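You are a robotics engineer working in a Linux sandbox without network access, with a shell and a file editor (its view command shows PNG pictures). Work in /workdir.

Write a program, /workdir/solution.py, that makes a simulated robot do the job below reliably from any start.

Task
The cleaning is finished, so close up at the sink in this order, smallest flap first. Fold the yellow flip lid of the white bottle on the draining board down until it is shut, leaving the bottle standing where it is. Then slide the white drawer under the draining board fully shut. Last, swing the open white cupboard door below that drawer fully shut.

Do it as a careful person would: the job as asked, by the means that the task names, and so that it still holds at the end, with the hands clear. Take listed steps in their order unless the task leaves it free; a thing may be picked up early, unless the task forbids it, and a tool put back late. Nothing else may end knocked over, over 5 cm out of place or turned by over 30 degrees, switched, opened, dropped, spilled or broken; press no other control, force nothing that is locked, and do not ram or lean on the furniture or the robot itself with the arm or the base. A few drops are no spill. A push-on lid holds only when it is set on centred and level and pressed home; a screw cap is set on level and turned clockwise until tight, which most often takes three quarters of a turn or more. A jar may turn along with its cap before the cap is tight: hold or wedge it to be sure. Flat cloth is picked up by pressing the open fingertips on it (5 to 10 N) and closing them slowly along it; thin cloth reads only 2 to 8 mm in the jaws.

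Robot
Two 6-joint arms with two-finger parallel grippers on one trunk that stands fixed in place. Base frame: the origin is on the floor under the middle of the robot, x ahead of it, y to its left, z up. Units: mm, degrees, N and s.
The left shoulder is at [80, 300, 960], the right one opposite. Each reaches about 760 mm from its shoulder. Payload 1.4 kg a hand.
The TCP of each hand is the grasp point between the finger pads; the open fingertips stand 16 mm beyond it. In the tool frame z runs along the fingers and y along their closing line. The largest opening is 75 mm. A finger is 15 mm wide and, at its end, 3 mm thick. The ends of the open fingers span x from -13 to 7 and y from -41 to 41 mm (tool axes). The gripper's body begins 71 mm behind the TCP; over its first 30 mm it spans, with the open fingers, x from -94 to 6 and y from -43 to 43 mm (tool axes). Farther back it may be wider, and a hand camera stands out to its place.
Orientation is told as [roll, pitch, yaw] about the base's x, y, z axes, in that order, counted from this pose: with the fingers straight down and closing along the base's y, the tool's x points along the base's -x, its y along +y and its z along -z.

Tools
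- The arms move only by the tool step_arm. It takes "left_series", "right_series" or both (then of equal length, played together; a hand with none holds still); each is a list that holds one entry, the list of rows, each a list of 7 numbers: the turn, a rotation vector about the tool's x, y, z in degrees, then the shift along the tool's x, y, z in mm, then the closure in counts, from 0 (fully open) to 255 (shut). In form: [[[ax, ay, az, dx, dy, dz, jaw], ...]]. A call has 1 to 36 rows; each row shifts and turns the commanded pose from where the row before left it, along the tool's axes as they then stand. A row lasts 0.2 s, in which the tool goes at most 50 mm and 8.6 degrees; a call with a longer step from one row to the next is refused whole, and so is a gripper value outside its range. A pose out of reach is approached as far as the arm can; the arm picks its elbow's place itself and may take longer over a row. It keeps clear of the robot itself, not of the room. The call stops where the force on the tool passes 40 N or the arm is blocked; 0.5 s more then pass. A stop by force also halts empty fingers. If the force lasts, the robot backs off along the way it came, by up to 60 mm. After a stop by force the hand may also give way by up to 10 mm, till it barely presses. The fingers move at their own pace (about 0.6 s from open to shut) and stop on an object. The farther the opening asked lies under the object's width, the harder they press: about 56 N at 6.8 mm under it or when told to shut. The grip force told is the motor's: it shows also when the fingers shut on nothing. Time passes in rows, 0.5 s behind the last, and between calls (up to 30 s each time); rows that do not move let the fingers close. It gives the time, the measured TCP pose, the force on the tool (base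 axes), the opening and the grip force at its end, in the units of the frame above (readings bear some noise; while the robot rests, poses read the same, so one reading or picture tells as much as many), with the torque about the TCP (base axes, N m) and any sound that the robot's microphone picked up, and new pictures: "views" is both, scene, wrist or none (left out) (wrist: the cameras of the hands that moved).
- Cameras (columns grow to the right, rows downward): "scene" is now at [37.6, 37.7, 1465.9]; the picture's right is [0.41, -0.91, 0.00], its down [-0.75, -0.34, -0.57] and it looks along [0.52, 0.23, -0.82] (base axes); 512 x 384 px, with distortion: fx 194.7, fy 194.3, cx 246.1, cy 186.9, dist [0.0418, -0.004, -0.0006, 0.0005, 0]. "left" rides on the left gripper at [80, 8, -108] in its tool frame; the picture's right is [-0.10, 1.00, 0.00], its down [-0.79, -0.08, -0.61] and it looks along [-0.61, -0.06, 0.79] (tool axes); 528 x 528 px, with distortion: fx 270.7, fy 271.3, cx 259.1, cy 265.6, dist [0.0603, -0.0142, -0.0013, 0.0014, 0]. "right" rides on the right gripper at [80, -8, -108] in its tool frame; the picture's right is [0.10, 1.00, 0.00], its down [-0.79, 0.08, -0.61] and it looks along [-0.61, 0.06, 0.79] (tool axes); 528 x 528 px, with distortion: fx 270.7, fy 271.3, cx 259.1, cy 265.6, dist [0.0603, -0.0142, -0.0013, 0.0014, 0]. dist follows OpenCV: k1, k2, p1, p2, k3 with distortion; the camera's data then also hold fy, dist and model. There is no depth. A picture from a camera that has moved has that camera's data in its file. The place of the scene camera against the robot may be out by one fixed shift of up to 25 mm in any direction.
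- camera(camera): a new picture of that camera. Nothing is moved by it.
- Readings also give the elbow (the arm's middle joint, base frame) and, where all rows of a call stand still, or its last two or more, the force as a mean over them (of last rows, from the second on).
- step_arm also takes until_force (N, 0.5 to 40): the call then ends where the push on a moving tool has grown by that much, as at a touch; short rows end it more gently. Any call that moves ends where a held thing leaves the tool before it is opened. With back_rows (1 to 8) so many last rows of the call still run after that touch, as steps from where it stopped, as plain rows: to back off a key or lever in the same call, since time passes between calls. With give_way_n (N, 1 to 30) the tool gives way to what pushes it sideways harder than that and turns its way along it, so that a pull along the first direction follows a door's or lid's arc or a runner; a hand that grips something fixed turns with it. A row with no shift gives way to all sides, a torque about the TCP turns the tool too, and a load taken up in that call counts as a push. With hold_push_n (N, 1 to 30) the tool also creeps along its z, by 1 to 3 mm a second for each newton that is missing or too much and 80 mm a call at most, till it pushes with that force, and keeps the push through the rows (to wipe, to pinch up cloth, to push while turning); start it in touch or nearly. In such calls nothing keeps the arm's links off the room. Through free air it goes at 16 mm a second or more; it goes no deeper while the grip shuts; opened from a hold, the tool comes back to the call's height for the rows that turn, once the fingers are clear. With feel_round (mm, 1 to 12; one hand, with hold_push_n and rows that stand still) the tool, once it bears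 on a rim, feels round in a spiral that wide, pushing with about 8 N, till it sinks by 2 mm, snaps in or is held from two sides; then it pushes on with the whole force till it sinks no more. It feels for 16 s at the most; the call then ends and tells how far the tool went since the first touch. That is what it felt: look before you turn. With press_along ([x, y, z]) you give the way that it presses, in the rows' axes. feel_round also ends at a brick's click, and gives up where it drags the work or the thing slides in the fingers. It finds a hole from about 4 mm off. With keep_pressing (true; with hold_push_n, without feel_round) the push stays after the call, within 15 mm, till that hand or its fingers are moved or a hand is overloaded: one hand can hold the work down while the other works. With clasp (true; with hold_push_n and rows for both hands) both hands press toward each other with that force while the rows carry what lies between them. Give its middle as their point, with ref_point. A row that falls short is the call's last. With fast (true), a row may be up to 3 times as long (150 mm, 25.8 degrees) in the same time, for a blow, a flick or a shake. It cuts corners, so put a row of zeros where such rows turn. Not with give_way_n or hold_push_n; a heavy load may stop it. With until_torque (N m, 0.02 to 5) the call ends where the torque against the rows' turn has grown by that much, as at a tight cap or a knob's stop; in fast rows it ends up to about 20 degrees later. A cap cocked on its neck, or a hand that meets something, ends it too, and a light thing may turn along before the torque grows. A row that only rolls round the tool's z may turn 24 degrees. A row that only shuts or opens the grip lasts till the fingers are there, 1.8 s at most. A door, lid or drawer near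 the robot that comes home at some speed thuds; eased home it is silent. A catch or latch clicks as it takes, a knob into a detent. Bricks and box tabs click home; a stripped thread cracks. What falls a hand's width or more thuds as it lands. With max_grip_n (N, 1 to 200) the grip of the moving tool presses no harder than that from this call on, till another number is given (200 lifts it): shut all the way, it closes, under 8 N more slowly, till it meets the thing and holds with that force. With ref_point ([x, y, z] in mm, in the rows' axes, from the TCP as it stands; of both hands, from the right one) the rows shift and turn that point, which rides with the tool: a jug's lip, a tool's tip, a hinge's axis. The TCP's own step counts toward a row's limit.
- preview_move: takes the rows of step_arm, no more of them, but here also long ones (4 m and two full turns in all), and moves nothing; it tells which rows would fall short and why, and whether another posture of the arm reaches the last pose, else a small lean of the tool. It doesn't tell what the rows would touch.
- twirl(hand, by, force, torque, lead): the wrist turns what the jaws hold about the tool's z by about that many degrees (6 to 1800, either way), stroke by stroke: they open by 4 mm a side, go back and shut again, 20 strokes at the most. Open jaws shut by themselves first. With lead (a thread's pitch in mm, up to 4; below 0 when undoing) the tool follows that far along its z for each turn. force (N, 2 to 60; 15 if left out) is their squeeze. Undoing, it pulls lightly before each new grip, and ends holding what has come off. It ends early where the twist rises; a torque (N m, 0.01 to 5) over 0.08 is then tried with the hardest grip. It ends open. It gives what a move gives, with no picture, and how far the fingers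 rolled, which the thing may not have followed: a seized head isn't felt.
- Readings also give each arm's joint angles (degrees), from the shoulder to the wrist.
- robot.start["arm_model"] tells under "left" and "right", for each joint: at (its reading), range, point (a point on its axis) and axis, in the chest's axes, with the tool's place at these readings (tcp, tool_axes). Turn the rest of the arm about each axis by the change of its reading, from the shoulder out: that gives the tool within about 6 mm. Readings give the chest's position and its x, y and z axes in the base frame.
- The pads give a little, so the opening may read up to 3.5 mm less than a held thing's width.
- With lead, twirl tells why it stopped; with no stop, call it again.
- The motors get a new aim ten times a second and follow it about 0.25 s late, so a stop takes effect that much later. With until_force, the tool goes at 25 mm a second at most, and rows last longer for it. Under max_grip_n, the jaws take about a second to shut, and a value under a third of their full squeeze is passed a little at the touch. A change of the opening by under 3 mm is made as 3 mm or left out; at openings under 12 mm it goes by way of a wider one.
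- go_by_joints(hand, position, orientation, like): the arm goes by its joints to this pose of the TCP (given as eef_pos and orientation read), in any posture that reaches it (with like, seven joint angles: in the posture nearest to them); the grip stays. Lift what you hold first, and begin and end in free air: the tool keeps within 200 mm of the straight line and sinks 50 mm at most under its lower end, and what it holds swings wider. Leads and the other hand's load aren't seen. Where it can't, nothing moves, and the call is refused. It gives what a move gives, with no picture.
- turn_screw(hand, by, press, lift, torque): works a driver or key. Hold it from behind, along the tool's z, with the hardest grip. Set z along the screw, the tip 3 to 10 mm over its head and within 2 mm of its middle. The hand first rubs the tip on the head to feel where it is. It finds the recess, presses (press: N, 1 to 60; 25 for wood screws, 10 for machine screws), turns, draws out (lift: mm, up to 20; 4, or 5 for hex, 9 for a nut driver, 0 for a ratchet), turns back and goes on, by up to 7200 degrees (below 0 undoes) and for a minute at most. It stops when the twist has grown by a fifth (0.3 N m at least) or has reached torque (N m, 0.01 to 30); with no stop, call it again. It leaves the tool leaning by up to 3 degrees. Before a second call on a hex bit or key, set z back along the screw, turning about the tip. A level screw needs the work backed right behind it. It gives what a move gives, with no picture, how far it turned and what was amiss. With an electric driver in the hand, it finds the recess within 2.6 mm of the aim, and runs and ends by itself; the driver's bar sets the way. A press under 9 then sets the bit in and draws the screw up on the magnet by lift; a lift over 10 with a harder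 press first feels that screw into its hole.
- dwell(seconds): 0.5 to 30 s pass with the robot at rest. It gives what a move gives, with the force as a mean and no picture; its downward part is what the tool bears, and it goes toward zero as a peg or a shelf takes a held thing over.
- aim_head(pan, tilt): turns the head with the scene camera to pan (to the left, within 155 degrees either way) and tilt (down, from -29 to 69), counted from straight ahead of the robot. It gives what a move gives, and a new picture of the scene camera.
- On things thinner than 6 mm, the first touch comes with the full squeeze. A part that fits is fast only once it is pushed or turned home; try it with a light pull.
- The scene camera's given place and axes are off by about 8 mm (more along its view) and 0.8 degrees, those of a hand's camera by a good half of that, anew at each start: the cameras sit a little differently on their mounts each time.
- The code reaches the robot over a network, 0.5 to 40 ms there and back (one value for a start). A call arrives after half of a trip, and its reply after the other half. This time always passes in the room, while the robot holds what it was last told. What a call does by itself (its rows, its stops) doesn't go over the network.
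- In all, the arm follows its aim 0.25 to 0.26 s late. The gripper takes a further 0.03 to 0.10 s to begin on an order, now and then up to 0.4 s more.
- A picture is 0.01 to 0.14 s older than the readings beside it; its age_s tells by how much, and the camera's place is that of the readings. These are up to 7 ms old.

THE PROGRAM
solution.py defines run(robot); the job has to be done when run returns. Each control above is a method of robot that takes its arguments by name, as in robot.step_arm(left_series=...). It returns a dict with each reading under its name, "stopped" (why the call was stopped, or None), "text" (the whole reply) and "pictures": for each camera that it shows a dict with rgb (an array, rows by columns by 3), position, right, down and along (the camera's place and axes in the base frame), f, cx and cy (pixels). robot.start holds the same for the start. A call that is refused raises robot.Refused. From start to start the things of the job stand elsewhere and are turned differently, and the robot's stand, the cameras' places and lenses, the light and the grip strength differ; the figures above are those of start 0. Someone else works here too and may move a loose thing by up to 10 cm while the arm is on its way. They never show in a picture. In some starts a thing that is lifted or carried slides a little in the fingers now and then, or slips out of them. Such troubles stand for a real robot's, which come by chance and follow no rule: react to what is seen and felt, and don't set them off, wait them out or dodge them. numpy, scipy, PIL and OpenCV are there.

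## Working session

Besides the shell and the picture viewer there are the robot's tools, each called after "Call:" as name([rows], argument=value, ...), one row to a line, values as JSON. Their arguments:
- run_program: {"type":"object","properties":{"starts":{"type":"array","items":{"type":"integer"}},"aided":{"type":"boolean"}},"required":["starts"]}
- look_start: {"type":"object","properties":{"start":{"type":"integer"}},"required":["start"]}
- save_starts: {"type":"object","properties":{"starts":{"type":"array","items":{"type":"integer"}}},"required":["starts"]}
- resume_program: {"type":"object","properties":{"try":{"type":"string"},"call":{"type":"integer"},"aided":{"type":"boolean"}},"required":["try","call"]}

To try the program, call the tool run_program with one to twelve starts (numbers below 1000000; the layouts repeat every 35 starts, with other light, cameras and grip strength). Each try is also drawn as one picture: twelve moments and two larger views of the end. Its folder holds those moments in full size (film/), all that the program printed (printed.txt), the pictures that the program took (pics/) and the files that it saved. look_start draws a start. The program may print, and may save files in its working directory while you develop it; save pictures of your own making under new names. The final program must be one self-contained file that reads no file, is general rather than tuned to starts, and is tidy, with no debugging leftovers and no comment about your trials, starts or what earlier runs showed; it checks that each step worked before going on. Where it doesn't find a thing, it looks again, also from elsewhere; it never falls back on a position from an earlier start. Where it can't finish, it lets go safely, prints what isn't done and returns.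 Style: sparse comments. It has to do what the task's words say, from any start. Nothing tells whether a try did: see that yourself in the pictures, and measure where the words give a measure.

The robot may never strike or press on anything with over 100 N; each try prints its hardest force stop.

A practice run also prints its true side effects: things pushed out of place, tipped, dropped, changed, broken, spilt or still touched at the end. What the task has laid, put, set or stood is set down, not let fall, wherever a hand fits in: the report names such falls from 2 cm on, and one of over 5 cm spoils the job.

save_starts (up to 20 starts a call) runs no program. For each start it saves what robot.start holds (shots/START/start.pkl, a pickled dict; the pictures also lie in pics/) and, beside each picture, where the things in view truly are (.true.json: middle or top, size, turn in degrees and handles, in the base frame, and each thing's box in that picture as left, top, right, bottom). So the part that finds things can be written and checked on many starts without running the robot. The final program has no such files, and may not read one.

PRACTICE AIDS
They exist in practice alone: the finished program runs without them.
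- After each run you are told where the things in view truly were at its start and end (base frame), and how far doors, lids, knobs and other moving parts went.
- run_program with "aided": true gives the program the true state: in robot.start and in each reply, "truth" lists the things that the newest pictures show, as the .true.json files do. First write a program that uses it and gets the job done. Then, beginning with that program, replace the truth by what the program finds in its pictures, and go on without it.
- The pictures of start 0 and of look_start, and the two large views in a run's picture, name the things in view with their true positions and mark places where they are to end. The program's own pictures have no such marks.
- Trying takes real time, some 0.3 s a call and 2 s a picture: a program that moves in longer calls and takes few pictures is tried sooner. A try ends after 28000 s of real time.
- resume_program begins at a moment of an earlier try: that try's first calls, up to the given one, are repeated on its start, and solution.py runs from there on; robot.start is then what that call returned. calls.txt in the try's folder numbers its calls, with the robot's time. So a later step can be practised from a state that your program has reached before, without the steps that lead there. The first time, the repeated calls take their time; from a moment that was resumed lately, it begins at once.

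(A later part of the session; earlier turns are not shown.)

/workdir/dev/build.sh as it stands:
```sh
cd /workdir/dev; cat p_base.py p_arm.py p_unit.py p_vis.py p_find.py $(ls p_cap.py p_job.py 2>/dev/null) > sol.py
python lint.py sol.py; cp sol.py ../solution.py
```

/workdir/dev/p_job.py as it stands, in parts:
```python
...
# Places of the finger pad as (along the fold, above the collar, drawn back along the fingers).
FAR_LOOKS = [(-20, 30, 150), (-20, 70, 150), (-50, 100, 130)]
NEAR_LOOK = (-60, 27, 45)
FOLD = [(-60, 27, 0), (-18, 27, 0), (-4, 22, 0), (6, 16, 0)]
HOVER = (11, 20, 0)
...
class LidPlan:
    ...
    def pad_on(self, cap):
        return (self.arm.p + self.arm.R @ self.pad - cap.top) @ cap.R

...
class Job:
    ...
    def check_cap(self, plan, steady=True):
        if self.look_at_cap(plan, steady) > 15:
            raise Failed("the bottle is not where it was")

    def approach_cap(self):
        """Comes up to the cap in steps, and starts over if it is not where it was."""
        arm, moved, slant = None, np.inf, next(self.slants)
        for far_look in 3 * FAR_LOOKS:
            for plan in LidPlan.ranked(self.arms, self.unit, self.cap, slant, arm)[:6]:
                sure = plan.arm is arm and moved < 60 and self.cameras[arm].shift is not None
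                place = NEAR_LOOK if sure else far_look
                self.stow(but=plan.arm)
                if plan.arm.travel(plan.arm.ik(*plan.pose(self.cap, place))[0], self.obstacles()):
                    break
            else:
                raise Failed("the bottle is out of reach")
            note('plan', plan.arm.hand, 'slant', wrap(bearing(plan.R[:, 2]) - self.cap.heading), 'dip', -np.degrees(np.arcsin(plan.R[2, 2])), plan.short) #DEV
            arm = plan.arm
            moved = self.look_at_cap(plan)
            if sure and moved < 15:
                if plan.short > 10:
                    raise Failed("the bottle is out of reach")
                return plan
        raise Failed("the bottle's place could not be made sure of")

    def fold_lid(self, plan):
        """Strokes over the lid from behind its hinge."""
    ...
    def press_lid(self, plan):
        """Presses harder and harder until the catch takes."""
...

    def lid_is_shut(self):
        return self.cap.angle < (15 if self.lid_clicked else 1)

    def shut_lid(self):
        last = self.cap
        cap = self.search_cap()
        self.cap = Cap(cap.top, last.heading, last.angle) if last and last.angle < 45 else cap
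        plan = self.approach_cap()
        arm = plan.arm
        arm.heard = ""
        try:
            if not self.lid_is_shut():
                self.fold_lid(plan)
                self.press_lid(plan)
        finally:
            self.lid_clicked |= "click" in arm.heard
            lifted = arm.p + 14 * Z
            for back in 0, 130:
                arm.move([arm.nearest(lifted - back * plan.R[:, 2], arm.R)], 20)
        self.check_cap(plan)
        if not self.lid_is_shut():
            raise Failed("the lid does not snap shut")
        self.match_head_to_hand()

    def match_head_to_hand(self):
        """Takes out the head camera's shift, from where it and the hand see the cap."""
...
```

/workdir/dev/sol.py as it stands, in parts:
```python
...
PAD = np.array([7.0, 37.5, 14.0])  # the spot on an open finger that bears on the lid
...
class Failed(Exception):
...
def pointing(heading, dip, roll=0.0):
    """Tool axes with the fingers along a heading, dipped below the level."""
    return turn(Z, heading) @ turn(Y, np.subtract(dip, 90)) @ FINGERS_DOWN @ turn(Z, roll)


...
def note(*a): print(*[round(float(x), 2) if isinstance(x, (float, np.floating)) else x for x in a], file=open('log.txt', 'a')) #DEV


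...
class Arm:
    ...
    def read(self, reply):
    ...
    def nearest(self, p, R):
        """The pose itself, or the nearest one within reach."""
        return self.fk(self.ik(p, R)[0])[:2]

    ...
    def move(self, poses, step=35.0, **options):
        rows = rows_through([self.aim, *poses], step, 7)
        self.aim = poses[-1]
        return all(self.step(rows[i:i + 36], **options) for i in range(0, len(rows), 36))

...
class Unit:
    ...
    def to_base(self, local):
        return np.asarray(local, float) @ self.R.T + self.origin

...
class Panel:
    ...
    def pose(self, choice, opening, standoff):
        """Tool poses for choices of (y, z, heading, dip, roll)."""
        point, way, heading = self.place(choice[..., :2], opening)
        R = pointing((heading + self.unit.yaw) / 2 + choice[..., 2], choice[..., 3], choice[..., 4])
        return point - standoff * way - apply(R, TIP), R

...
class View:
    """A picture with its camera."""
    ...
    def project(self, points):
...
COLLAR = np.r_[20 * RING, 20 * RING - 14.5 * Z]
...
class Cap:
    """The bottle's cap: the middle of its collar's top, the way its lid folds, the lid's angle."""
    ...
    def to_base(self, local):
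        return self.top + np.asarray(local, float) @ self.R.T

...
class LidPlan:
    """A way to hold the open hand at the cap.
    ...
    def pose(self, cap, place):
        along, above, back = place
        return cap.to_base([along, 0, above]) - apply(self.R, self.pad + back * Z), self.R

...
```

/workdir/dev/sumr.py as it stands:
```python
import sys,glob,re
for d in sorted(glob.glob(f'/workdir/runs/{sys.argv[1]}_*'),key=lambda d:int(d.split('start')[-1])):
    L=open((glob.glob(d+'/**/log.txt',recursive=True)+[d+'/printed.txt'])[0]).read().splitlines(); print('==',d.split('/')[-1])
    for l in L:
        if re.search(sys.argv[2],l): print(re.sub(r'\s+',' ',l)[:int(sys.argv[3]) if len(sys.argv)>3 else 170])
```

View /workdir/v/a.png

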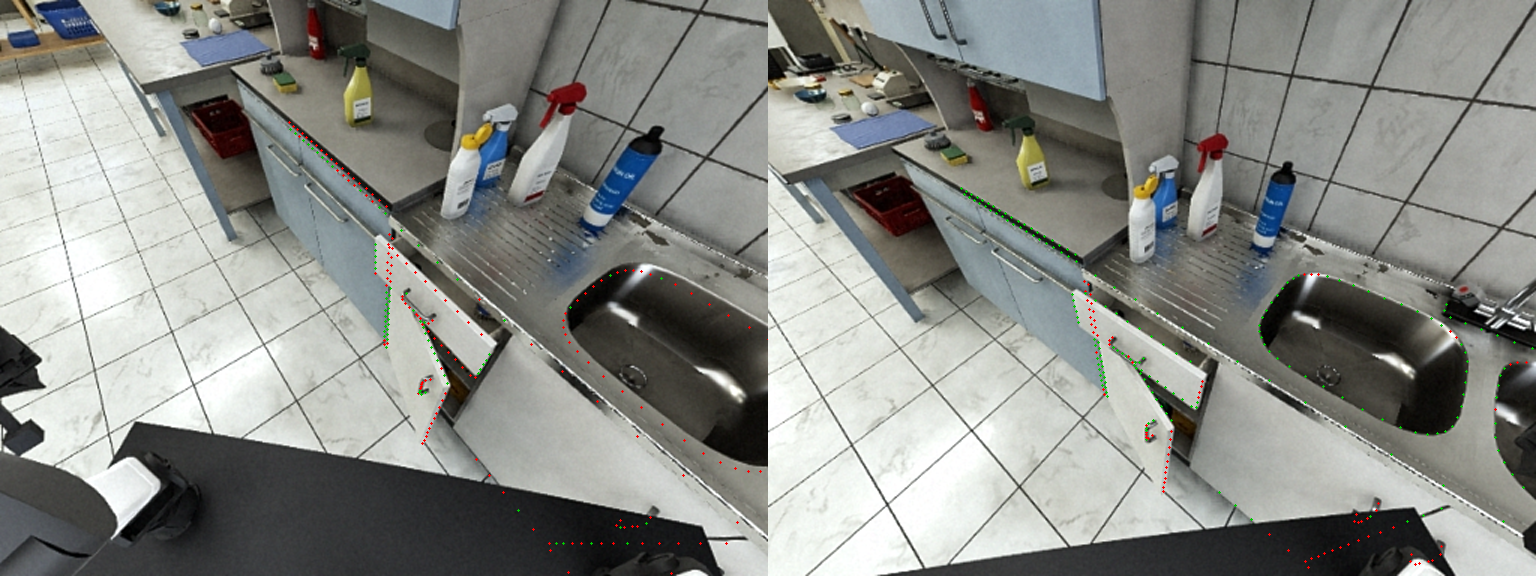

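Call:
run_program(starts=[66,67,80,62,94,115,129,82,95,76], aided=true)

```text
start 66: the program ran to its end; ended at 108 s after 57 calls; force stops 0; side effects: none; picture: runs/023_start66/film.png
truly, at the start (base frame, mm): cream cleaner flip lid middle [632.0, 452.0, 1085.0], turned to 100.0 degrees (shut 0.0, open 150.0); sink drawer middle [578.0, 313.0, 734.0], slid to 60.0 (shut 0.0, open 334.0); sink left door middle [457.0, 204.0, 390.0], turned to 20.0 degrees (shut 0.0, open 95.0); sink plug middle [433.0, 338.0, 719.0], turned -135.0 degrees; cream cleaner middle [612.0, 471.0, 962.0], turned -135.0 degrees; dish brush middle [695.0, 288.0, 724.0], turned -135.0 degrees; glass cleaner trigger middle [663.0, 602.0, 1016.0], turned to -0.0 degrees (shut 0.0, open 22.0); glass cleaner middle [688.0, 619.0, 961.0], turned -55.0 degrees
truly, at the end (base frame, mm): cream cleaner flip lid middle [612.0, 471.0, 1069.0], turned to -0.0 degrees (shut 0.0, open 150.0); sink drawer middle [620.0, 355.0, 734.0], slid to 0.0 (shut 0.0, open 334.0); sink left door middle [513.0, 247.0, 390.0], turned to 0.0 degrees (shut 0.0, open 95.0); dresser right drawer middle [273.0, 710.0, 750.0], slid to 0.0 (shut 0.0, open 322.0); steel pot lid middle [513.0, 760.0, 911.0], turned -135.0 degrees
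truly, parts that move: cream cleaner flip lid turns from 0 (shut) to 150 (open) degrees: 100 at the start, -0 to 100 on the way, -0 at the end; sink drawer slides from 0 (shut) to 334 (open) mm: 60 at the start, -0 to 60 on the way, 0 at the end; sink left door turns from 0 (shut) to 95 (open) degrees: 20 at the start, 0 to 20 on the way, 0 at the end; glass cleaner trigger turns from 0 (shut) to 22 (open) degrees: -0 at the start, -0 to -0 on the way, -0 at the end; dresser right drawer slides from 0 (shut) to 322 (open) mm: 0 at the start, 0 to 0 on the way, 0 at the end; bike cleaner trigger turns from 0 (shut) to 22 (open) degrees: -0 at the start, -0 to -0 on the way, -0 at the end; chain oil button slides from 0 (shut) to 4 (open) mm: -0 at the start, -0 to -0 on the way, -0 at the end; sink middle door turns from 0 (shut) to 95 (open) degrees: 0 at the start, 0 to 0 on the way, 0 at the end
The lid, the drawer and the door are shut.

start 67: the program ran to its end; ended at 118 s after 69 calls; force stops 0; side effects: none; picture: runs/023_start67/film.png
truly, at the start (base frame, mm): cream cleaner flip lid middle [745.0, 173.0, 1085.0], turned to 100.0 degrees (shut 0.0, open 150.0); sink drawer middle [630.0, 113.0, 734.0], slid to 60.0 (shut 0.0, open 334.0); sink left door middle [468.0, 121.0, 390.0], turned to 20.0 degrees (shut 0.0, open 95.0); cream cleaner middle [745.0, 200.0, 962.0], turned -180.0 degrees; dish brush middle [695.0, 12.0, 724.0], turned -180.0 degrees; sink middle door middle [537.0, -293.0, 467.0], turned to 0.0 degrees (shut 0.0, open 95.0)
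truly, at the end (base frame, mm): cream cleaner flip lid middle [745.0, 200.0, 1069.0], turned to -0.0 degrees (shut 0.0, open 150.0); sink drawer middle [690.0, 113.0, 734.0], slid to 0.0 (shut 0.0, open 334.0); sink left door middle [537.0, 112.0, 390.0], turned to 0.0 degrees (shut 0.0, open 95.0)
truly, parts that move: cream cleaner flip lid turns from 0 (shut) to 150 (open) degrees: 100 at the start, -0 to 100 on the way, -0 at the end; sink drawer slides from 0 (shut) to 334 (open) mm: 60 at the start, -0 to 60 on the way, 0 at the end; sink left door turns from 0 (shut) to 95 (open) degrees: 20 at the start, 0 to 20 on the way, 0 at the end; sink middle door turns from 0 (shut) to 95 (open) degrees: 0 at the start, 0 to 0 on the way, 0 at the end; bike cleaner trigger turns from 0 (shut) to 22 (open) degrees: -0 at the start, -0 to -0 on the way, -0 at the end; glass cleaner trigger turns from 0 (shut) to 22 (open) degrees: -0 at the start, -0 to -0 on the way, -0 at the end; chain oil button slides from 0 (shut) to 4 (open) mm: -0 at the start, -0 to -0 on the way, -0 at the end
The lid, the drawer and the door are shut.

start 80: the program ran to its end; ended at 130 s after 68 calls; force stops 0; side effects: none; picture: runs/023_start80/film.png
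truly, at the start (base frame, mm): cream cleaner flip lid middle [761.0, -115.0, 1085.0], turned to 100.0 degrees (shut 0.0, open 150.0); sink drawer middle [666.0, -154.0, 734.0], slid to 60.0 (shut 0.0, open 334.0); sink left door middle [558.0, -33.0, 390.0], turned to 20.0 degrees (shut 0.0, open 95.0); dish brush middle [642.0, -270.0, 724.0], turned 135.0 degrees; chain oil middle [781.0, -435.0, 970.0], turned -145.0 degrees; sink middle door middle [314.0, -375.0, 467.0], turned to 0.0 degrees (shut 0.0, open 95.0); cream cleaner middle [781.0, -96.0, 962.0], turned 135.0 degrees
truly, at the end (base frame, mm): cream cleaner flip lid middle [781.0, -96.0, 1069.0], turned to -0.0 degrees (shut 0.0, open 150.0); sink drawer middle [709.0, -196.0, 734.0], slid to 0.0 (shut 0.0, open 334.0); sink left door middle [600.0, -89.0, 390.0], turned to 0.0 degrees (shut 0.0, open 95.0); hot tap middle [502.0, -762.0, 915.0], turned to -0.0 degrees (shut 0.0, open 120.0)
truly, parts that move: cream cleaner flip lid turns from 0 (shut) to 150 (open) degrees: 100 at the start, -0 to 100 on the way, -0 at the end; sink drawer slides from 0 (shut) to 334 (open) mm: 60 at the start, -0 to 60 on the way, 0 at the end; sink left door turns from 0 (shut) to 95 (open) degrees: 20 at the start, 0 to 20 on the way, 0 at the end; sink middle door turns from 0 (shut) to 95 (open) degrees: 0 at the start, 0 to 0 on the way, 0 at the end; tap spout turns from -65 (shut) to 15 (open) degrees: 0 at the start, 0 to 0 on the way, 0 at the end; hot tap turns from 0 (shut) to 120 (open) degrees: -0 at the start, -0 to -0 on the way, -0 at the end; cold tap turns from 0 (shut) to 120 (open) degrees: 0 at the start, 0 to 0 on the way, 0 at the end; bike cleaner trigger turns from 0 (shut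) to 22 (open) degrees: -0 at the start, -0 to -0 on the way, -0 at the end
The lid, the drawer and the door are shut.

start 62: the program ran to its end; ended at 126 s after 64 calls; force stops 0; side effects: none; picture: runs/023_start62/film.png
truly, at the start (base frame, mm): cream cleaner flip lid middle [691.0, -94.0, 1085.0], turned to 100.0 degrees (shut 0.0, open 150.0); sink drawer middle [666.0, -154.0, 734.0], slid to 60.0 (shut 0.0, open 334.0); sink left door middle [558.0, -33.0, 390.0], turned to 20.0 degrees (shut 0.0, open 95.0); dish brush middle [642.0, -270.0, 724.0], turned 135.0 degrees; cream cleaner middle [711.0, -74.0, 962.0], turned 135.0 degrees; bike cleaner middle [785.0, -253.0, 1001.0], turned -145.0 degrees; chain oil middle [781.0, -435.0, 970.0], turned -145.0 degrees; bike cleaner trigger middle [767.0, -228.0, 1096.0], turned to -0.0 degrees (shut 0.0, open 22.0); sink middle door middle [314.0, -375.0, 467.0], turned to 0.0 degrees (shut 0.0, open 95.0); sink plug middle [691.0, -9.0, 719.0], turned 135.0 degrees; nail brush middle [783.0, -129.0, 721.0], turned -135.0 degrees
truly, at the end (base frame, mm): cream cleaner flip lid middle [711.0, -74.0, 1069.0], turned to -0.0 degrees (shut 0.0, open 150.0); sink drawer middle [709.0, -196.0, 734.0], slid to 0.0 (shut 0.0, open 334.0); sink left door middle [600.0, -89.0, 390.0], turned to 0.0 degrees (shut 0.0, open 95.0); tap spout middle [394.0, -784.0, 1055.0], turned to 0.0 degrees (shut -65.0, open 15.0); hot tap middle [502.0, -762.0, 915.0], turned to -0.0 degrees (shut 0.0, open 120.0); cold tap middle [416.0, -848.0, 915.0], turned to 0.0 degrees (shut 0.0, open 120.0)
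truly, parts that move: cream cleaner flip lid turns from 0 (shut) to 150 (open) degrees: 100 at the start, -0 to 100 on the way, -0 at the end; sink drawer slides from 0 (shut) to 334 (open) mm: 60 at the start, 0 to 60 on the way, 0 at the end; sink left door turns from 0 (shut) to 95 (open) degrees: 20 at the start, 0 to 20 on the way, 0 at the end; bike cleaner trigger turns from 0 (shut) to 22 (open) degrees: -0 at the start, -0 to -0 on the way, -0 at the end; sink middle door turns from 0 (shut) to 95 (open) degrees: 0 at the start, 0 to 0 on the way, 0 at the end; tap spout turns from -65 (shut) to 15 (open) degrees: 0 at the start, 0 to 0 on the way, 0 at the end; cold tap turns from 0 (shut) to 120 (open) degrees: 0 at the start, 0 to 0 on the way, 0 at the end; hot tap turns from 0 (shut) to 120 (open) degrees: -0 at the start, -0 to -0 on the way, -0 at the end
The lid, the drawer and the door are shut.

start 94: the program ran to its end; ended at 148 s after 83 calls; force stops 0; side effects: none; picture: runs/023_start94/film.png
truly, at the start (base frame, mm): cream cleaner flip lid middle [776.0, -171.0, 1085.0], turned to 100.0 degrees (shut 0.0, open 150.0); sink drawer middle [737.0, -154.0, 734.0], slid to 60.0 (shut 0.0, open 334.0); sink left door middle [629.0, -33.0, 390.0], turned to 20.0 degrees (shut 0.0, open 95.0); dish brush middle [712.0, -270.0, 724.0], turned 135.0 degrees; sink middle door middle [385.0, -375.0, 467.0], turned to 0.0 degrees (shut 0.0, open 95.0); cream cleaner middle [795.0, -152.0, 962.0], turned 135.0 degrees
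truly, at the end (base frame, mm): cream cleaner flip lid middle [796.0, -152.0, 1069.0], turned to -0.0 degrees (shut 0.0, open 150.0); sink drawer middle [779.0, -196.0, 734.0], slid to -0.0 (shut 0.0, open 334.0); sink left door middle [671.0, -89.0, 390.0], turned to -0.0 degrees (shut 0.0, open 95.0); tap spout middle [465.0, -784.0, 1055.0], turned to 0.0 degrees (shut -65.0, open 15.0)
truly, parts that move: cream cleaner flip lid turns from 0 (shut) to 150 (open) degrees: 100 at the start, -0 to 100 on the way, -0 at the end; sink drawer slides from 0 (shut) to 334 (open) mm: 60 at the start, -0 to 60 on the way, -0 at the end; sink left door turns from 0 (shut) to 95 (open) degrees: 20 at the start, 0 to 20 on the way, -0 at the end; sink middle door turns from 0 (shut) to 95 (open) degrees: 0 at the start, 0 to 0 on the way, 0 at the end; tap spout turns from -65 (shut) to 15 (open) degrees: 0 at the start, 0 to 0 on the way, 0 at the end; bike cleaner trigger turns from 0 (shut) to 22 (open) degrees: -0 at the start, -0 to -0 on the way, -0 at the end; chain oil button slides from 0 (shut) to 4 (open) mm: -0 at the start, -0 to -0 on the way, -0 at the end; glass cleaner trigger turns from 0 (shut) to 22 (open) degrees: -0 at the start, -0 to -0 on the way, -0 at the end
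The lid, the drawer and the door are shut.

start 115: the program ran to its end; ended at 125 s after 64 calls; force stops 0; side effects: none; picture: runs/023_start115/film.png
truly, at the start (base frame, mm): cream cleaner flip lid middle [761.0, -115.0, 1085.0], turned to 100.0 degrees (shut 0.0, open 150.0); sink drawer middle [666.0, -154.0, 734.0], slid to 60.0 (shut 0.0, open 334.0); sink left door middle [558.0, -33.0, 390.0], turned to 20.0 degrees (shut 0.0, open 95.0); dish brush middle [642.0, -270.0, 724.0], turned 135.0 degrees; chain oil middle [781.0, -435.0, 970.0], turned -145.0 degrees; sink middle door middle [314.0, -375.0, 467.0], turned to 0.0 degrees (shut 0.0, open 95.0); cream cleaner middle [781.0, -96.0, 962.0], turned 135.0 degrees; sink plug middle [691.0, -9.0, 719.0], turned 135.0 degrees
truly, at the end (base frame, mm): cream cleaner flip lid middle [781.0, -96.0, 1069.0], turned to -0.0 degrees (shut 0.0, open 150.0); sink drawer middle [709.0, -196.0, 734.0], slid to 0.0 (shut 0.0, open 334.0); sink left door middle [600.0, -89.0, 390.0], turned to -0.0 degrees (shut 0.0, open 95.0); tap spout middle [394.0, -784.0, 1055.0], turned to 0.0 degrees (shut -65.0, open 15.0); hot tap middle [502.0, -762.0, 915.0], turned to -0.0 degrees (shut 0.0, open 120.0); cold tap middle [416.0, -848.0, 915.0], turned to 0.0 degrees (shut 0.0, open 120.0)
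truly, parts that move: cream cleaner flip lid turns from 0 (shut) to 150 (open) degrees: 100 at the start, -0 to 100 on the way, -0 at the end; sink drawer slides from 0 (shut) to 334 (open) mm: 60 at the start, -0 to 60 on the way, 0 at the end; sink left door turns from 0 (shut) to 95 (open) degrees: 20 at the start, 0 to 20 on the way, -0 at the end; sink middle door turns from 0 (shut) to 95 (open) degrees: 0 at the start, 0 to 0 on the way, 0 at the end; tap spout turns from -65 (shut) to 15 (open) degrees: 0 at the start, 0 to 0 on the way, 0 at the end; cold tap turns from 0 (shut) to 120 (open) degrees: 0 at the start, 0 to 0 on the way, 0 at the end; hot tap turns from 0 (shut) to 120 (open) degrees: -0 at the start, -0 to -0 on the way, -0 at the end; bike cleaner trigger turns from 0 (shut) to 22 (open) degrees: -0 at the start, -0 to -0 on the way, -0 at the end
The lid, the drawer and the door are shut.

start 129: the program ran to its end; ended at 117 s after 65 calls; force stops 0; side effects: cream cleaner tipped; cream cleaner was pushed out of place; picture: runs/023_start129/film.png
truly, at the start (base frame, mm): cream cleaner flip lid middle [776.0, -171.0, 1085.0], turned to 100.0 degrees (shut 0.0, open 150.0); sink drawer middle [737.0, -154.0, 734.0], slid to 60.0 (shut 0.0, open 334.0); sink left door middle [629.0, -33.0, 390.0], turned to 20.0 degrees (shut 0.0, open 95.0); dish brush middle [712.0, -270.0, 724.0], turned 135.0 degrees; sink middle door middle [385.0, -375.0, 467.0], turned to 0.0 degrees (shut 0.0, open 95.0); cream cleaner middle [795.0, -152.0, 962.0], turned 135.0 degrees
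truly, at the end (base frame, mm): cream cleaner flip lid middle [581.0, -136.0, 886.0], turned to 0.0 degrees (shut 0.0, open 150.0); sink drawer middle [737.0, -154.0, 734.0], slid to 60.0 (shut 0.0, open 334.0); sink left door middle [629.0, -33.0, 390.0], turned to 20.0 degrees (shut 0.0, open 95.0); tap spout middle [465.0, -784.0, 1055.0], turned to 0.0 degrees (shut -65.0, open 15.0)
truly, parts that move: cream cleaner flip lid turns from 0 (shut) to 150 (open) degrees: 100 at the start, -0 to 100 on the way, 0 at the end; sink drawer slides from 0 (shut) to 334 (open) mm: 60 at the start, 60 to 60 on the way, 60 at the end; sink left door turns from 0 (shut) to 95 (open) degrees: 20 at the start, 20 to 20 on the way, 20 at the end; sink middle door turns from 0 (shut) to 95 (open) degrees: 0 at the start, 0 to 0 on the way, 0 at the end; tap spout turns from -65 (shut) to 15 (open) degrees: 0 at the start, 0 to 0 on the way, 0 at the end; bike cleaner trigger turns from 0 (shut) to 22 (open) degrees: -0 at the start, -0 to -0 on the way, -0 at the end; chain oil button slides from 0 (shut) to 4 (open) mm: -0 at the start, -0 to -0 on the way, -0 at the end; glass cleaner trigger turns from 0 (shut) to 22 (open) degrees: -0 at the start, -0 to -0 on the way, -0 at the end
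Setback: the hand does not see the bottle's cap
Setback: the bottle's cap is not to be seen
Setback: the bottle's cap is not to be seen
Not shut: the bottle's lid, the drawer, the cupboard door

start 82: the program ran to its end; ended at 138 s after 79 calls; force stops 0; side effects: none; picture: runs/023_start82/film.png
truly, at the start (base frame, mm): cream cleaner flip lid middle [783.0, 223.0, 1085.0], turned to 100.0 degrees (shut 0.0, open 150.0); sink drawer middle [780.0, 163.0, 734.0], slid to 60.0 (shut 0.0, open 334.0); sink left door middle [618.0, 171.0, 390.0], turned to 20.0 degrees (shut 0.0, open 95.0); cream cleaner middle [783.0, 250.0, 962.0], turned -180.0 degrees
truly, at the end (base frame, mm): cream cleaner flip lid middle [783.0, 250.0, 1069.0], turned to -0.0 degrees (shut 0.0, open 150.0); sink drawer middle [840.0, 163.0, 734.0], slid to 0.0 (shut 0.0, open 334.0); sink left door middle [687.0, 162.0, 390.0], turned to 0.0 degrees (shut 0.0, open 95.0)
truly, parts that move: cream cleaner flip lid turns from 0 (shut) to 150 (open) degrees: 100 at the start, -0 to 100 on the way, -0 at the end; sink drawer slides from 0 (shut) to 334 (open) mm: 60 at the start, -0 to 60 on the way, 0 at the end; sink left door turns from 0 (shut) to 95 (open) degrees: 20 at the start, 0 to 20 on the way, 0 at the end; bike cleaner trigger turns from 0 (shut) to 22 (open) degrees: -0 at the start, -0 to -0 on the way, -0 at the end; glass cleaner trigger turns from 0 (shut) to 22 (open) degrees: -0 at the start, -0 to -0 on the way, -0 at the end; chain oil button slides from 0 (shut) to 4 (open) mm: -0 at the start, -0 to -0 on the way, -0 at the end; sink middle door turns from 0 (shut) to 95 (open) degrees: 0 at the start, 0 to 0 on the way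, 0 at the end
The lid, the drawer and the door are shut.

start 95: the program ran to its end; ended at 131 s after 74 calls; force stops 0; side effects: none; picture: runs/023_start95/film.png
truly, at the start (base frame, mm): cream cleaner flip lid middle [773.0, 223.0, 1085.0], turned to 100.0 degrees (shut 0.0, open 150.0); sink drawer middle [780.0, 163.0, 734.0], slid to 60.0 (shut 0.0, open 334.0); sink left door middle [618.0, 171.0, 390.0], turned to 20.0 degrees (shut 0.0, open 95.0); cream cleaner middle [773.0, 250.0, 962.0], turned -180.0 degrees
truly, at the end (base frame, mm): cream cleaner flip lid middle [773.0, 250.0, 1069.0], turned to -0.0 degrees (shut 0.0, open 150.0); sink drawer middle [840.0, 163.0, 734.0], slid to 0.0 (shut 0.0, open 334.0); sink left door middle [687.0, 162.0, 390.0], turned to -0.0 degrees (shut 0.0, open 95.0)
truly, parts that move: cream cleaner flip lid turns from 0 (shut) to 150 (open) degrees: 100 at the start, -0 to 100 on the way, -0 at the end; sink drawer slides from 0 (shut) to 334 (open) mm: 60 at the start, -0 to 60 on the way, 0 at the end; sink left door turns from 0 (shut) to 95 (open) degrees: 20 at the start, 0 to 20 on the way, -0 at the end; bike cleaner trigger turns from 0 (shut) to 22 (open) degrees: -0 at the start, -0 to -0 on the way, -0 at the end; glass cleaner trigger turns from 0 (shut) to 22 (open) degrees: -0 at the start, -0 to -0 on the way, -0 at the end; chain oil button slides from 0 (shut) to 4 (open) mm: -0 at the start, -0 to -0 on the way, -0 at the end; sink middle door turns from 0 (shut) to 95 (open) degrees: 0 at the start, 0 to 0 on the way, 0 at the end
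The lid, the drawer and the door are shut.

start 76: the program ran to its end; ended at 132 s after 62 calls; force stops 0; side effects: none; picture: runs/023_start76/film.png
truly, at the start (base frame, mm): cream cleaner flip lid middle [701.0, -103.0, 1085.0], turned to 100.0 degrees (shut 0.0, open 150.0); sink drawer middle [666.0, -154.0, 734.0], slid to 60.0 (shut 0.0, open 334.0); sink left door middle [558.0, -33.0, 390.0], turned to 20.0 degrees (shut 0.0, open 95.0); dish brush middle [642.0, -270.0, 724.0], turned 135.0 degrees; cream cleaner middle [721.0, -84.0, 962.0], turned 135.0 degrees; bike cleaner middle [795.0, -263.0, 1001.0], turned -145.0 degrees; chain oil middle [781.0, -435.0, 970.0], turned -145.0 degrees; sink middle door middle [314.0, -375.0, 467.0], turned to 0.0 degrees (shut 0.0, open 95.0); bike cleaner trigger middle [777.0, -238.0, 1096.0], turned to -0.0 degrees (shut 0.0, open 22.0)
truly, at the end (base frame, mm): cream cleaner flip lid middle [721.0, -84.0, 1069.0], turned to -0.0 degrees (shut 0.0, open 150.0); sink drawer middle [709.0, -196.0, 734.0], slid to 0.0 (shut 0.0, open 334.0); sink left door middle [600.0, -89.0, 390.0], turned to -0.0 degrees (shut 0.0, open 95.0); tap spout middle [394.0, -784.0, 1055.0], turned to 0.0 degrees (shut -65.0, open 15.0); hot tap middle [502.0, -762.0, 915.0], turned to -0.0 degrees (shut 0.0, open 120.0); cold tap middle [416.0, -848.0, 915.0], turned to 0.0 degrees (shut 0.0, open 120.0)
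truly, parts that move: cream cleaner flip lid turns from 0 (shut) to 150 (open) degrees: 100 at the start, -0 to 100 on the way, -0 at the end; sink drawer slides from 0 (shut) to 334 (open) mm: 60 at the start, 0 to 60 on the way, 0 at the end; sink left door turns from 0 (shut) to 95 (open) degrees: 20 at the start, 0 to 20 on the way, -0 at the end; sink middle door turns from 0 (shut) to 95 (open) degrees: 0 at the start, 0 to 0 on the way, 0 at the end; bike cleaner trigger turns from 0 (shut) to 22 (open) degrees: -0 at the start, -0 to -0 on the way, -0 at the end; hot tap turns from 0 (shut) to 120 (open) degrees: -0 at the start, -0 to -0 on the way, -0 at the end; tap spout turns from -65 (shut) to 15 (open) degrees: 0 at the start, 0 to 0 on the way, 0 at the end; cold tap turns from 0 (shut) to 120 (open) degrees: 0 at the start, 0 to 0 on the way, 0 at the end
The lid, the drawer and the door are shut.
```

```bash
cd /workdir; python dev/sumr.py '023' '.' 200 | sed -n '/start129/,$p' | head -44; ls runs/023_start129/pics | grep right.png | tr '\n' ' '; python - <<'E'
import cv2,numpy as np,glob
fs=sorted(glob.glob('/workdir/runs/023_start129/pics/*_right.png'))[2:10]
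ims=[cv2.imread(f)[::-1,::-1][170:528,0:400] for f in fs]; ims+=[ims[0]*0]*(8-len(ims))
cv2.imwrite('/workdir/v/b.png',np.vstack([np.hstack(ims[:4]),np.hstack(ims[4:])]))
E
```

```text
== 023_start129
calib left [-2.6 -0.8 4.5] [94.4 96.6]
calib right None [77.3 85.3]
unit (array([786.7, 59.7]), -45.3, 61.5, 20.5) [174, 56, 64, 55]
 cap [ 770.2 -149.1 1064. ] 86.45 99.05 0.18
 travel right [-1.4 -3. -1.4]
plan right slant -60.0 dip 12.0 0.0
calib right [-8.7 1.9 8. ] [95.5 90.8]
 look [ 807. -153.8 1049. ] hd 88.67 ang 100.45 mis 0.4 pad [-113.4 159.3 75.2] dip 10.39 tilt [-1.8 -1.2 4.2] [100.0, 60.0, 20.0, [795.0, -152.0, 962.0]]
 travel right [-1.3 2.3 0. ]
plan right slant -50.0 dip 6.0 0.0
 look [ 810. -152.6 1048.1] hd 88.84 ang 99.97 mis 0.61 pad [-90.7 38.3 32.9] dip 3.64 tilt [-2. -2. 3.] [100.0, 60.0, 20.0, [795.0, -152.0, 962.0]]
 settle [ 2.2 -2.1 -6. ]
 settle [ 0.5 -0.7 1.5]
 look [ 809.3 -151.2 1048.7] hd 89.12 ang 100.42 mis 0.45 pad [-60.1 0.5 25. ] dip 3.24 tilt [-2. -2. 2.9] [100.0, 60.0, 20.0, [795.0, -152.0, 962.0]]
 look [ 808.1 -147.8 1048.5] hd 90.52 ang 28.89 mis 0.96 pad [ 3.4 -4.7 25.3] dip 2.87 tilt [-1.8 -1.9 3. ] [28.3, 60.0, 20.0, [795.0, -152.0, 962.0]]
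 settle [-0.9 1.6 -2.2]
 settle [-0.6 0.9 5.4]
 settle [-0. -0.3 2.7]
 look [ 807.7 -148.7 1046.6] hd 90.88 ang 7.41 mis 0.56 pad [10.4 0.3 15.4] dip 2.51 tilt [-1.9 -1.9 3. ] [4.9, 60.0, 20.0, [795.0, -152.0, 962.0]]
press 8 click [11.1 -1.4 11.7]
Setback: the hand does not see the bottle's cap
 travel right [ 4.4 -1.3 2.2]
unit (array([786.7, 59.5]), -45.3, 61.5, 20.5) [174, 55, 63, 55]
unit (array([786.7, 59.9]), -45.3, 61.5, 20.5) [172, 55, 64, 52]
unit (array([788.3, 62.6]), -45.3, 61.5, 20.25) [170, 58, 63, 49]
unit (array([784.5, 59.1]), -45.3, 60.0, 20.5) [168, 43, 66, 59]
 travel left [-0.7 1. 3.5]
 travel left [3.5 2.6 1.4]
 travel right [-4.1 -3.3 -4. ]
Setback: the bottle's cap is not to be seen
 travel right [1.2 0.8 2.3]
unit (array([786.8, 57.8]), -45.3, 61.5, 20.75) [176, 55, 65, 57]
unit (array([786.8, 60. ]), -45.3, 61.5, 20.5) [175, 55, 64, 56]
unit (array([788.5, 61. ]), -45.3, 61.5, 20.5) [165, 57, 62, 46]
unit (array([786.6, 58.8]), -45.3, 60.0, 20.5) [164, 43, 65, 56]
 travel right [-2.2 -5. -0.2]
Setback: the bottle's cap is not to be seen
 travel right [-0.5 1.6 4.1]
000_right.png 011_right.png 015_right.png 020_right.png 022_right.png 031_right.png 037_right.png 038_right.png 060_right.png 074_right.png 
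```

View /workdir/v/b.png

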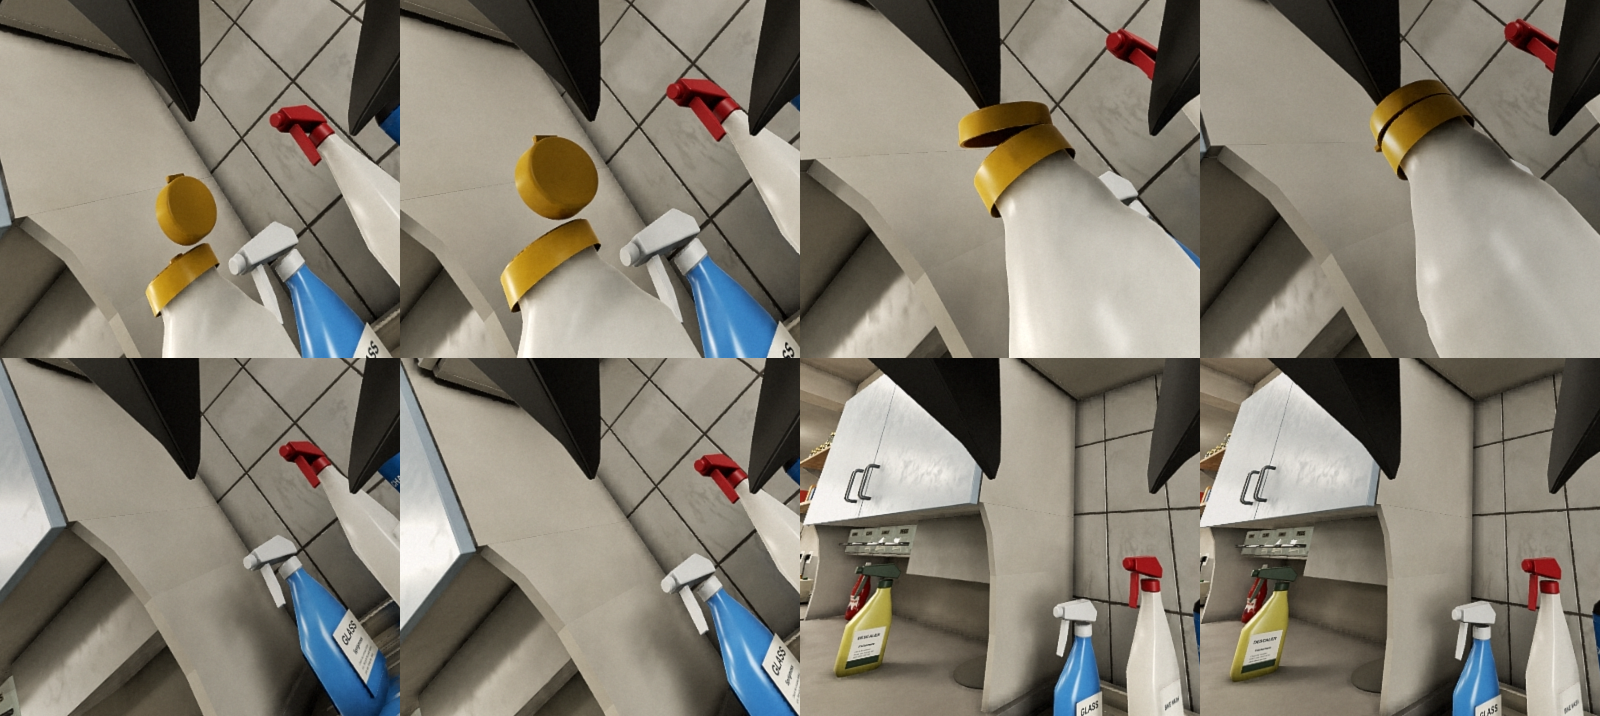

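```bash
cd /workdir/dev; cat > t4.py <<'E'
from sol import *
class A: pass
for place in (-20,30,150),(-20,60,150),(10,75,170),(20,80,150),(-50,0,150),(-60,27,45),(-60,27,0),(11,42,130),(11,55,130),(11,70,130),(-60,57,130),(-60,70,130):
  out=[]
  for slant,dip in (50,4),(80,12),(100,12):
    cap=Cap([0,0,0],0,100); R=pointing(-slant,dip,40); p,_=LidPlan(None,R,PAD).pose(cap,place)
    v=View(dict(rgb=np.zeros((528,528,3)),position=p+R@[80,8,-108],right=R@[-.1,1,0],down=R@[-.79,-.08,-.61],along=R@[-.61,-.06,.79],f=271,cx=260,cy=265,dist=[.06,-.014,0,0,0]))
    px=v.project(cap.to_base(COLLAR)); out.append(px.min(0).round().tolist()+px.max(0).round().tolist()[:1])
  print(place,out)
E
python t4.py
```

```text
(-20, 30, 150) [[262.0, 71.0, 306.0], [266.0, 67.0, 311.0], [265.0, 66.0, 311.0]]
(-20, 60, 150) [[238.0, 38.0, 283.0], [242.0, 34.0, 288.0], [240.0, 31.0, 287.0]]
(10, 75, 170) [[206.0, 46.0, 250.0], [208.0, 50.0, 250.0], [210.0, 51.0, 251.0]]
(20, 80, 150) [[190.0, 49.0, 237.0], [193.0, 56.0, 237.0], [196.0, 57.0, 239.0]]
(-50, 0, 150) [[301.0, 77.0, 345.0], [313.0, 66.0, 363.0], [314.0, 63.0, 366.0]]
(-60, 27, 45) [[301.0, 38.0, 370.0], [325.0, 9.0, 410.0], [327.0, -8.0, 426.0]]
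(-60, 27, 0) [[311.0, 34.0, 402.0], [343.0, -7.0, 464.0], [350.0, -34.0, 500.0]]
(11, 42, 130) [[231.0, 87.0, 278.0], [230.0, 89.0, 276.0], [231.0, 90.0, 277.0]]
(11, 55, 130) [[218.0, 72.0, 266.0], [219.0, 75.0, 265.0], [220.0, 76.0, 266.0]]
(11, 70, 130) [[203.0, 53.0, 252.0], [205.0, 58.0, 252.0], [207.0, 59.0, 253.0]]
(-60, 57, 130) [[266.0, 5.0, 315.0], [280.0, -18.0, 335.0], [277.0, -31.0, 337.0]]
(-60, 70, 130) [[255.0, -12.0, 304.0], [268.0, -37.0, 323.0], [264.0, -53.0, 325.0]]
```

```bash
cd /workdir/dev; python - <<'E'
def sub(f,a,b):
    s=open(f).read(); assert s.count(a)==1,(f,a,s.count(a)); open(f,'w').write(s.replace(a,b))
sub('p_job.py','''FAR_LOOKS = [(-20, 30, 150), (-20, 70, 150), (-50, 100, 130)]
NEAR_LOOK = (-60, 27, 45)
FOLD = [(-60, 27, 0),''','''FAR_LOOKS = [(-20, 30, 150), (10, 70, 160), (-40, 0, 150)]
NEAR_LOOK = (-54, 27, 45)
FOLD = [(-54, 27, 0),''')
s=open('p_job.py').read()
a=s.index('        arm = plan.arm\n        arm.heard = ""'); b=s.index('        self.match_head_to_hand()')
s=s[:a]+'''        if not self.lid_is_shut():
            plan.arm.heard = ""
            try:
                self.fold_lid(plan)
                self.press_lid(plan)
            finally:
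                self.lid_clicked |= "click" in plan.arm.heard
                self.leave_cap(plan)
            self.check_cap(plan)
        if not self.lid_is_shut():
            raise Failed("the lid does not snap shut")
'''+s[b:]
s=s.replace('''    def lid_is_shut(self):''','''    def leave_cap(self, plan):
        """Lifts the finger well clear before drawing it back, as it would drag the bottle over."""
        arm = plan.arm
        start, R = arm.p, arm.R
        for lift in 30, 45, 60:
            arm.move([arm.nearest(start + lift * Z, R)], 8)
            note('lift', lift, plan.pad_on(self.cap), arm.p - start) #DEV
            if arm.p[2] - start[2] > 20:
                break
        arm.move([arm.nearest(arm.aim[0] - back * R[:, 2], R) for back in (40, 130)], 20)

    def lid_is_shut(self):''')
open('p_job.py','w').write(s)
E
sh build.sh; cd ..; python dev/sumr.py '023' 'Setback|^plan|^press|step|refused|calib r|calib l' 50 | awk '/==/{if(l)print n,l; n=$2; l=""; next} {l=l" | "$0}END{print n,l}' | sed -E 's/plan //g; s/slant //g; s/\.0 / /g; s/press /p/g; s/calib (.)[a-z]+ None \[[^]]*\]/\1-/g; s/calib (.)[a-z]+ \[[^]]*\] \[[^]]*\]/\1+/g' | cut -c1-400
```

```text
023_start62  | l- | r- | left -80 dip 12 0 | l+ | right -70 dip 12 0 | r+ | right -75 dip 12 0 | p8 [10.4 -0.3 13.5] | p12 click [13.2 0.6 11. ] |  step 4 stopped in row 4 (left hand): the force on
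023_start66  | l- | r+ | left -80 dip 12 0 | l+ | left -90 dip 12 0 | p8 [11.2 -0.3 14.4] | p12 click [13.1 -1.1 11.7] |  step 4 stopped in row 4 (right hand): the force o
023_start67  | l+ | r+ | left -80 dip 12 0 | left -95 dip 12 0 | p8 [12.8 -1.9 13.7] | p12 click [13.3 -1.9 11.6]
023_start76  | l+ | r- | right -70 dip 12 0 | r+ | right -70 dip 12 0 | p8 click [12.7 -0.5 9.5] |  step 4 stopped in row 4 (left hand): the force on
023_start80  | l- | r- | right -45 dip 12 0 | r+ | right -50 dip 8 0 | p8 [11.9 -1.9 15.5] | p12 [13.2 -0.8 14.9] | p16 click [11. -0.6 12.7] |  step 4 stopped in row 3 (left hand): the force on
023_start82  | l+ | r- | left -110 dip 12 0 | left -80 dip 12 0 | left -100 dip 10 0 | p8 [13. -1. 13.4] | p12 [15.3 -2.2 12.5] | p16 [11.8 -2. 12.7] | p20 click [13.5 -2.1 10.7] |  step 4 stopped in row 4 (left hand): the force on |  step 4 stopped in row 3 (left hand): the force on
023_start94  | l+ | r- | right -55 dip -2 0.7 | r+ | right -55 dip 4 0 | p8 [11.6 0.7 13.5] | p12 [12.1 0.2 13.7] | p16 [11.2 0.9 13.2] |  step 25 stopped in row 16 (right hand): the arm w | p20 [10.8 -0.4 14.1] |  step 28 stopped in row 16 (right hand): the arm w | p24 [11.3 -8.3 14.2] |  step 33 stopped in row 17 (right hand): the arm w | p28 click [ 3.9 6.8 12. ]
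023_start95  | l+ | r+ | left -95 dip 8 0 | left -80 dip 12 0 | left -95 dip 12 0 | p8 [12.9 -2.8 14.3] | p12 [12. -2.5 14.3] | p16 [ 9.9 -2.4 13.9] | p20 click [10.5 -0. 11.2] |  step 4 stopped in row 4 (left hand): the force on |  step 4 stopped in row 4 (left hand): the force on
023_start115  | l- | r- | right -55 dip 12 0 | r+ | right -50 dip 6 0 | p8 [11.9 -2.1 15. ] | p12 [11.9 0.2 15.1] | p16 [11.4 -1.6 15.7] |  step 24 stopped in row 16 (right hand): the arm w | p20 click [12.2 -2.2 12.7] |  step 4 stopped in row 4 (left hand): the force on
023_start129  | l+ | r- | right -60 dip 12 0 | r+ | right -50 dip 6 0 | p8 click [11.1 -1.4 11.7] | Setback: the hand does not see the bottle's cap | Setback: the bottle's cap is not to be seen | Setback: the bottle's cap is not to be seen
```

```bash
cd /workdir; python dev/sumr.py '023' 'look|press|settle|step' 190 | sed -n '/start94/,/start95/p' | sed -E 's/tilt \[[^]]*\]//' | tail -28
```

```text
 look [ 807.8 -147.5 1047.3] hd 90.78 ang 28.75 mis 0.85 pad [ 1.9 -3.4 25.3] dip 1.08  [28.1, 60.0, 20.0, [795.0, -152.0, 962.0]]
 settle [ 0.7 2.4 -9.3]
 settle [ 1.5 0.2 -7.4]
 settle [-1.1 -0.4 4.2]
 settle [-0.7 -0.7 4.9]
 settle [-1.1 -0.6 5. ]
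 settle [-0.6 -0.6 4.6]
 look [ 808.7 -148.6 1047.5] hd 90.04 ang 7.29 mis 0.92 pad [11.5 1. 14.2] dip -0.51  [5.2, 60.0, 20.0, [795.0, -152.0, 962.0]]
press 8 [11.6 0.7 13.5]
 look [ 809.3 -148.5 1047.8] hd 90.54 ang 6.52 mis 0.96 pad [11.3 1.2 13.7] dip -1.14  [5.2, 60.0, 20.0, [795.0, -152.0, 962.0]]
press 12 [12.1 0.2 13.7]
 look [ 810.3 -148.8 1047.9] hd 90.41 ang 6.87 mis 1.09 pad [11.7 1.3 13.8] dip -1.69  [5.2, 60.0, 20.0, [796.0, -152.0, 962.0]]
press 16 [11.2 0.9 13.2]
 look [ 810.5 -149.1 1048.2] hd 90.65 ang 6.85 mis 1.07 pad [11.3 1.4 13.5] dip -1.83  [5.2, 60.0, 20.0, [796.0, -152.0, 962.0]]
 step 25 stopped in row 16 (right hand): the arm was blocked (hand on something outside); the commanded pose is now the measured one []
press 20 [10.8 -0.4 14.1]
 look [ 809. -148.2 1048. ] hd 90.87 ang 6.91 mis 1.2 pad [11. -2.5 13.9] dip -3.25  [5.2, 60.0, 20.0, [795.0, -152.0, 962.0]]
 step 28 stopped in row 16 (right hand): the arm was blocked (hand on something outside); the commanded pose is now the measured one []
press 24 [11.3 -8.3 14.2]
 look [ 809.6 -148.5 1048.7] hd 92.02 ang 5.34 mis 1.51 pad [10.7 -7.9 13.5] dip -5.47  [5.3, 60.0, 20.0, [795.0, -152.0, 962.0]]
 settle [-2.6 4.2 6.4]
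 settle [-0.4 -1.9 3.8]
 settle [ 0. -1.3 3.4]
 look [ 809.3 -149.2 1047.8] hd 91.31 ang 6.67 mis 0.82 pad [11.5 1.4 14.3] dip 1.25  [5.3, 60.0, 20.0, [795.0, -152.0, 962.0]]
 step 33 stopped in row 17 (right hand): the arm was blocked (hand on something outside); the commanded pose is now the measured one []
press 28 click [ 3.9 6.8 12. ]
 look [ 809.6 -146.7 1048.3] hd 91.16 ang -0.71 mis 0.45 pad [-68.2 111.4 27.2] dip 1.48  [-0.0, 60.0, 20.0, [796.0, -151.0, 962.0]]
== 023_start95
```

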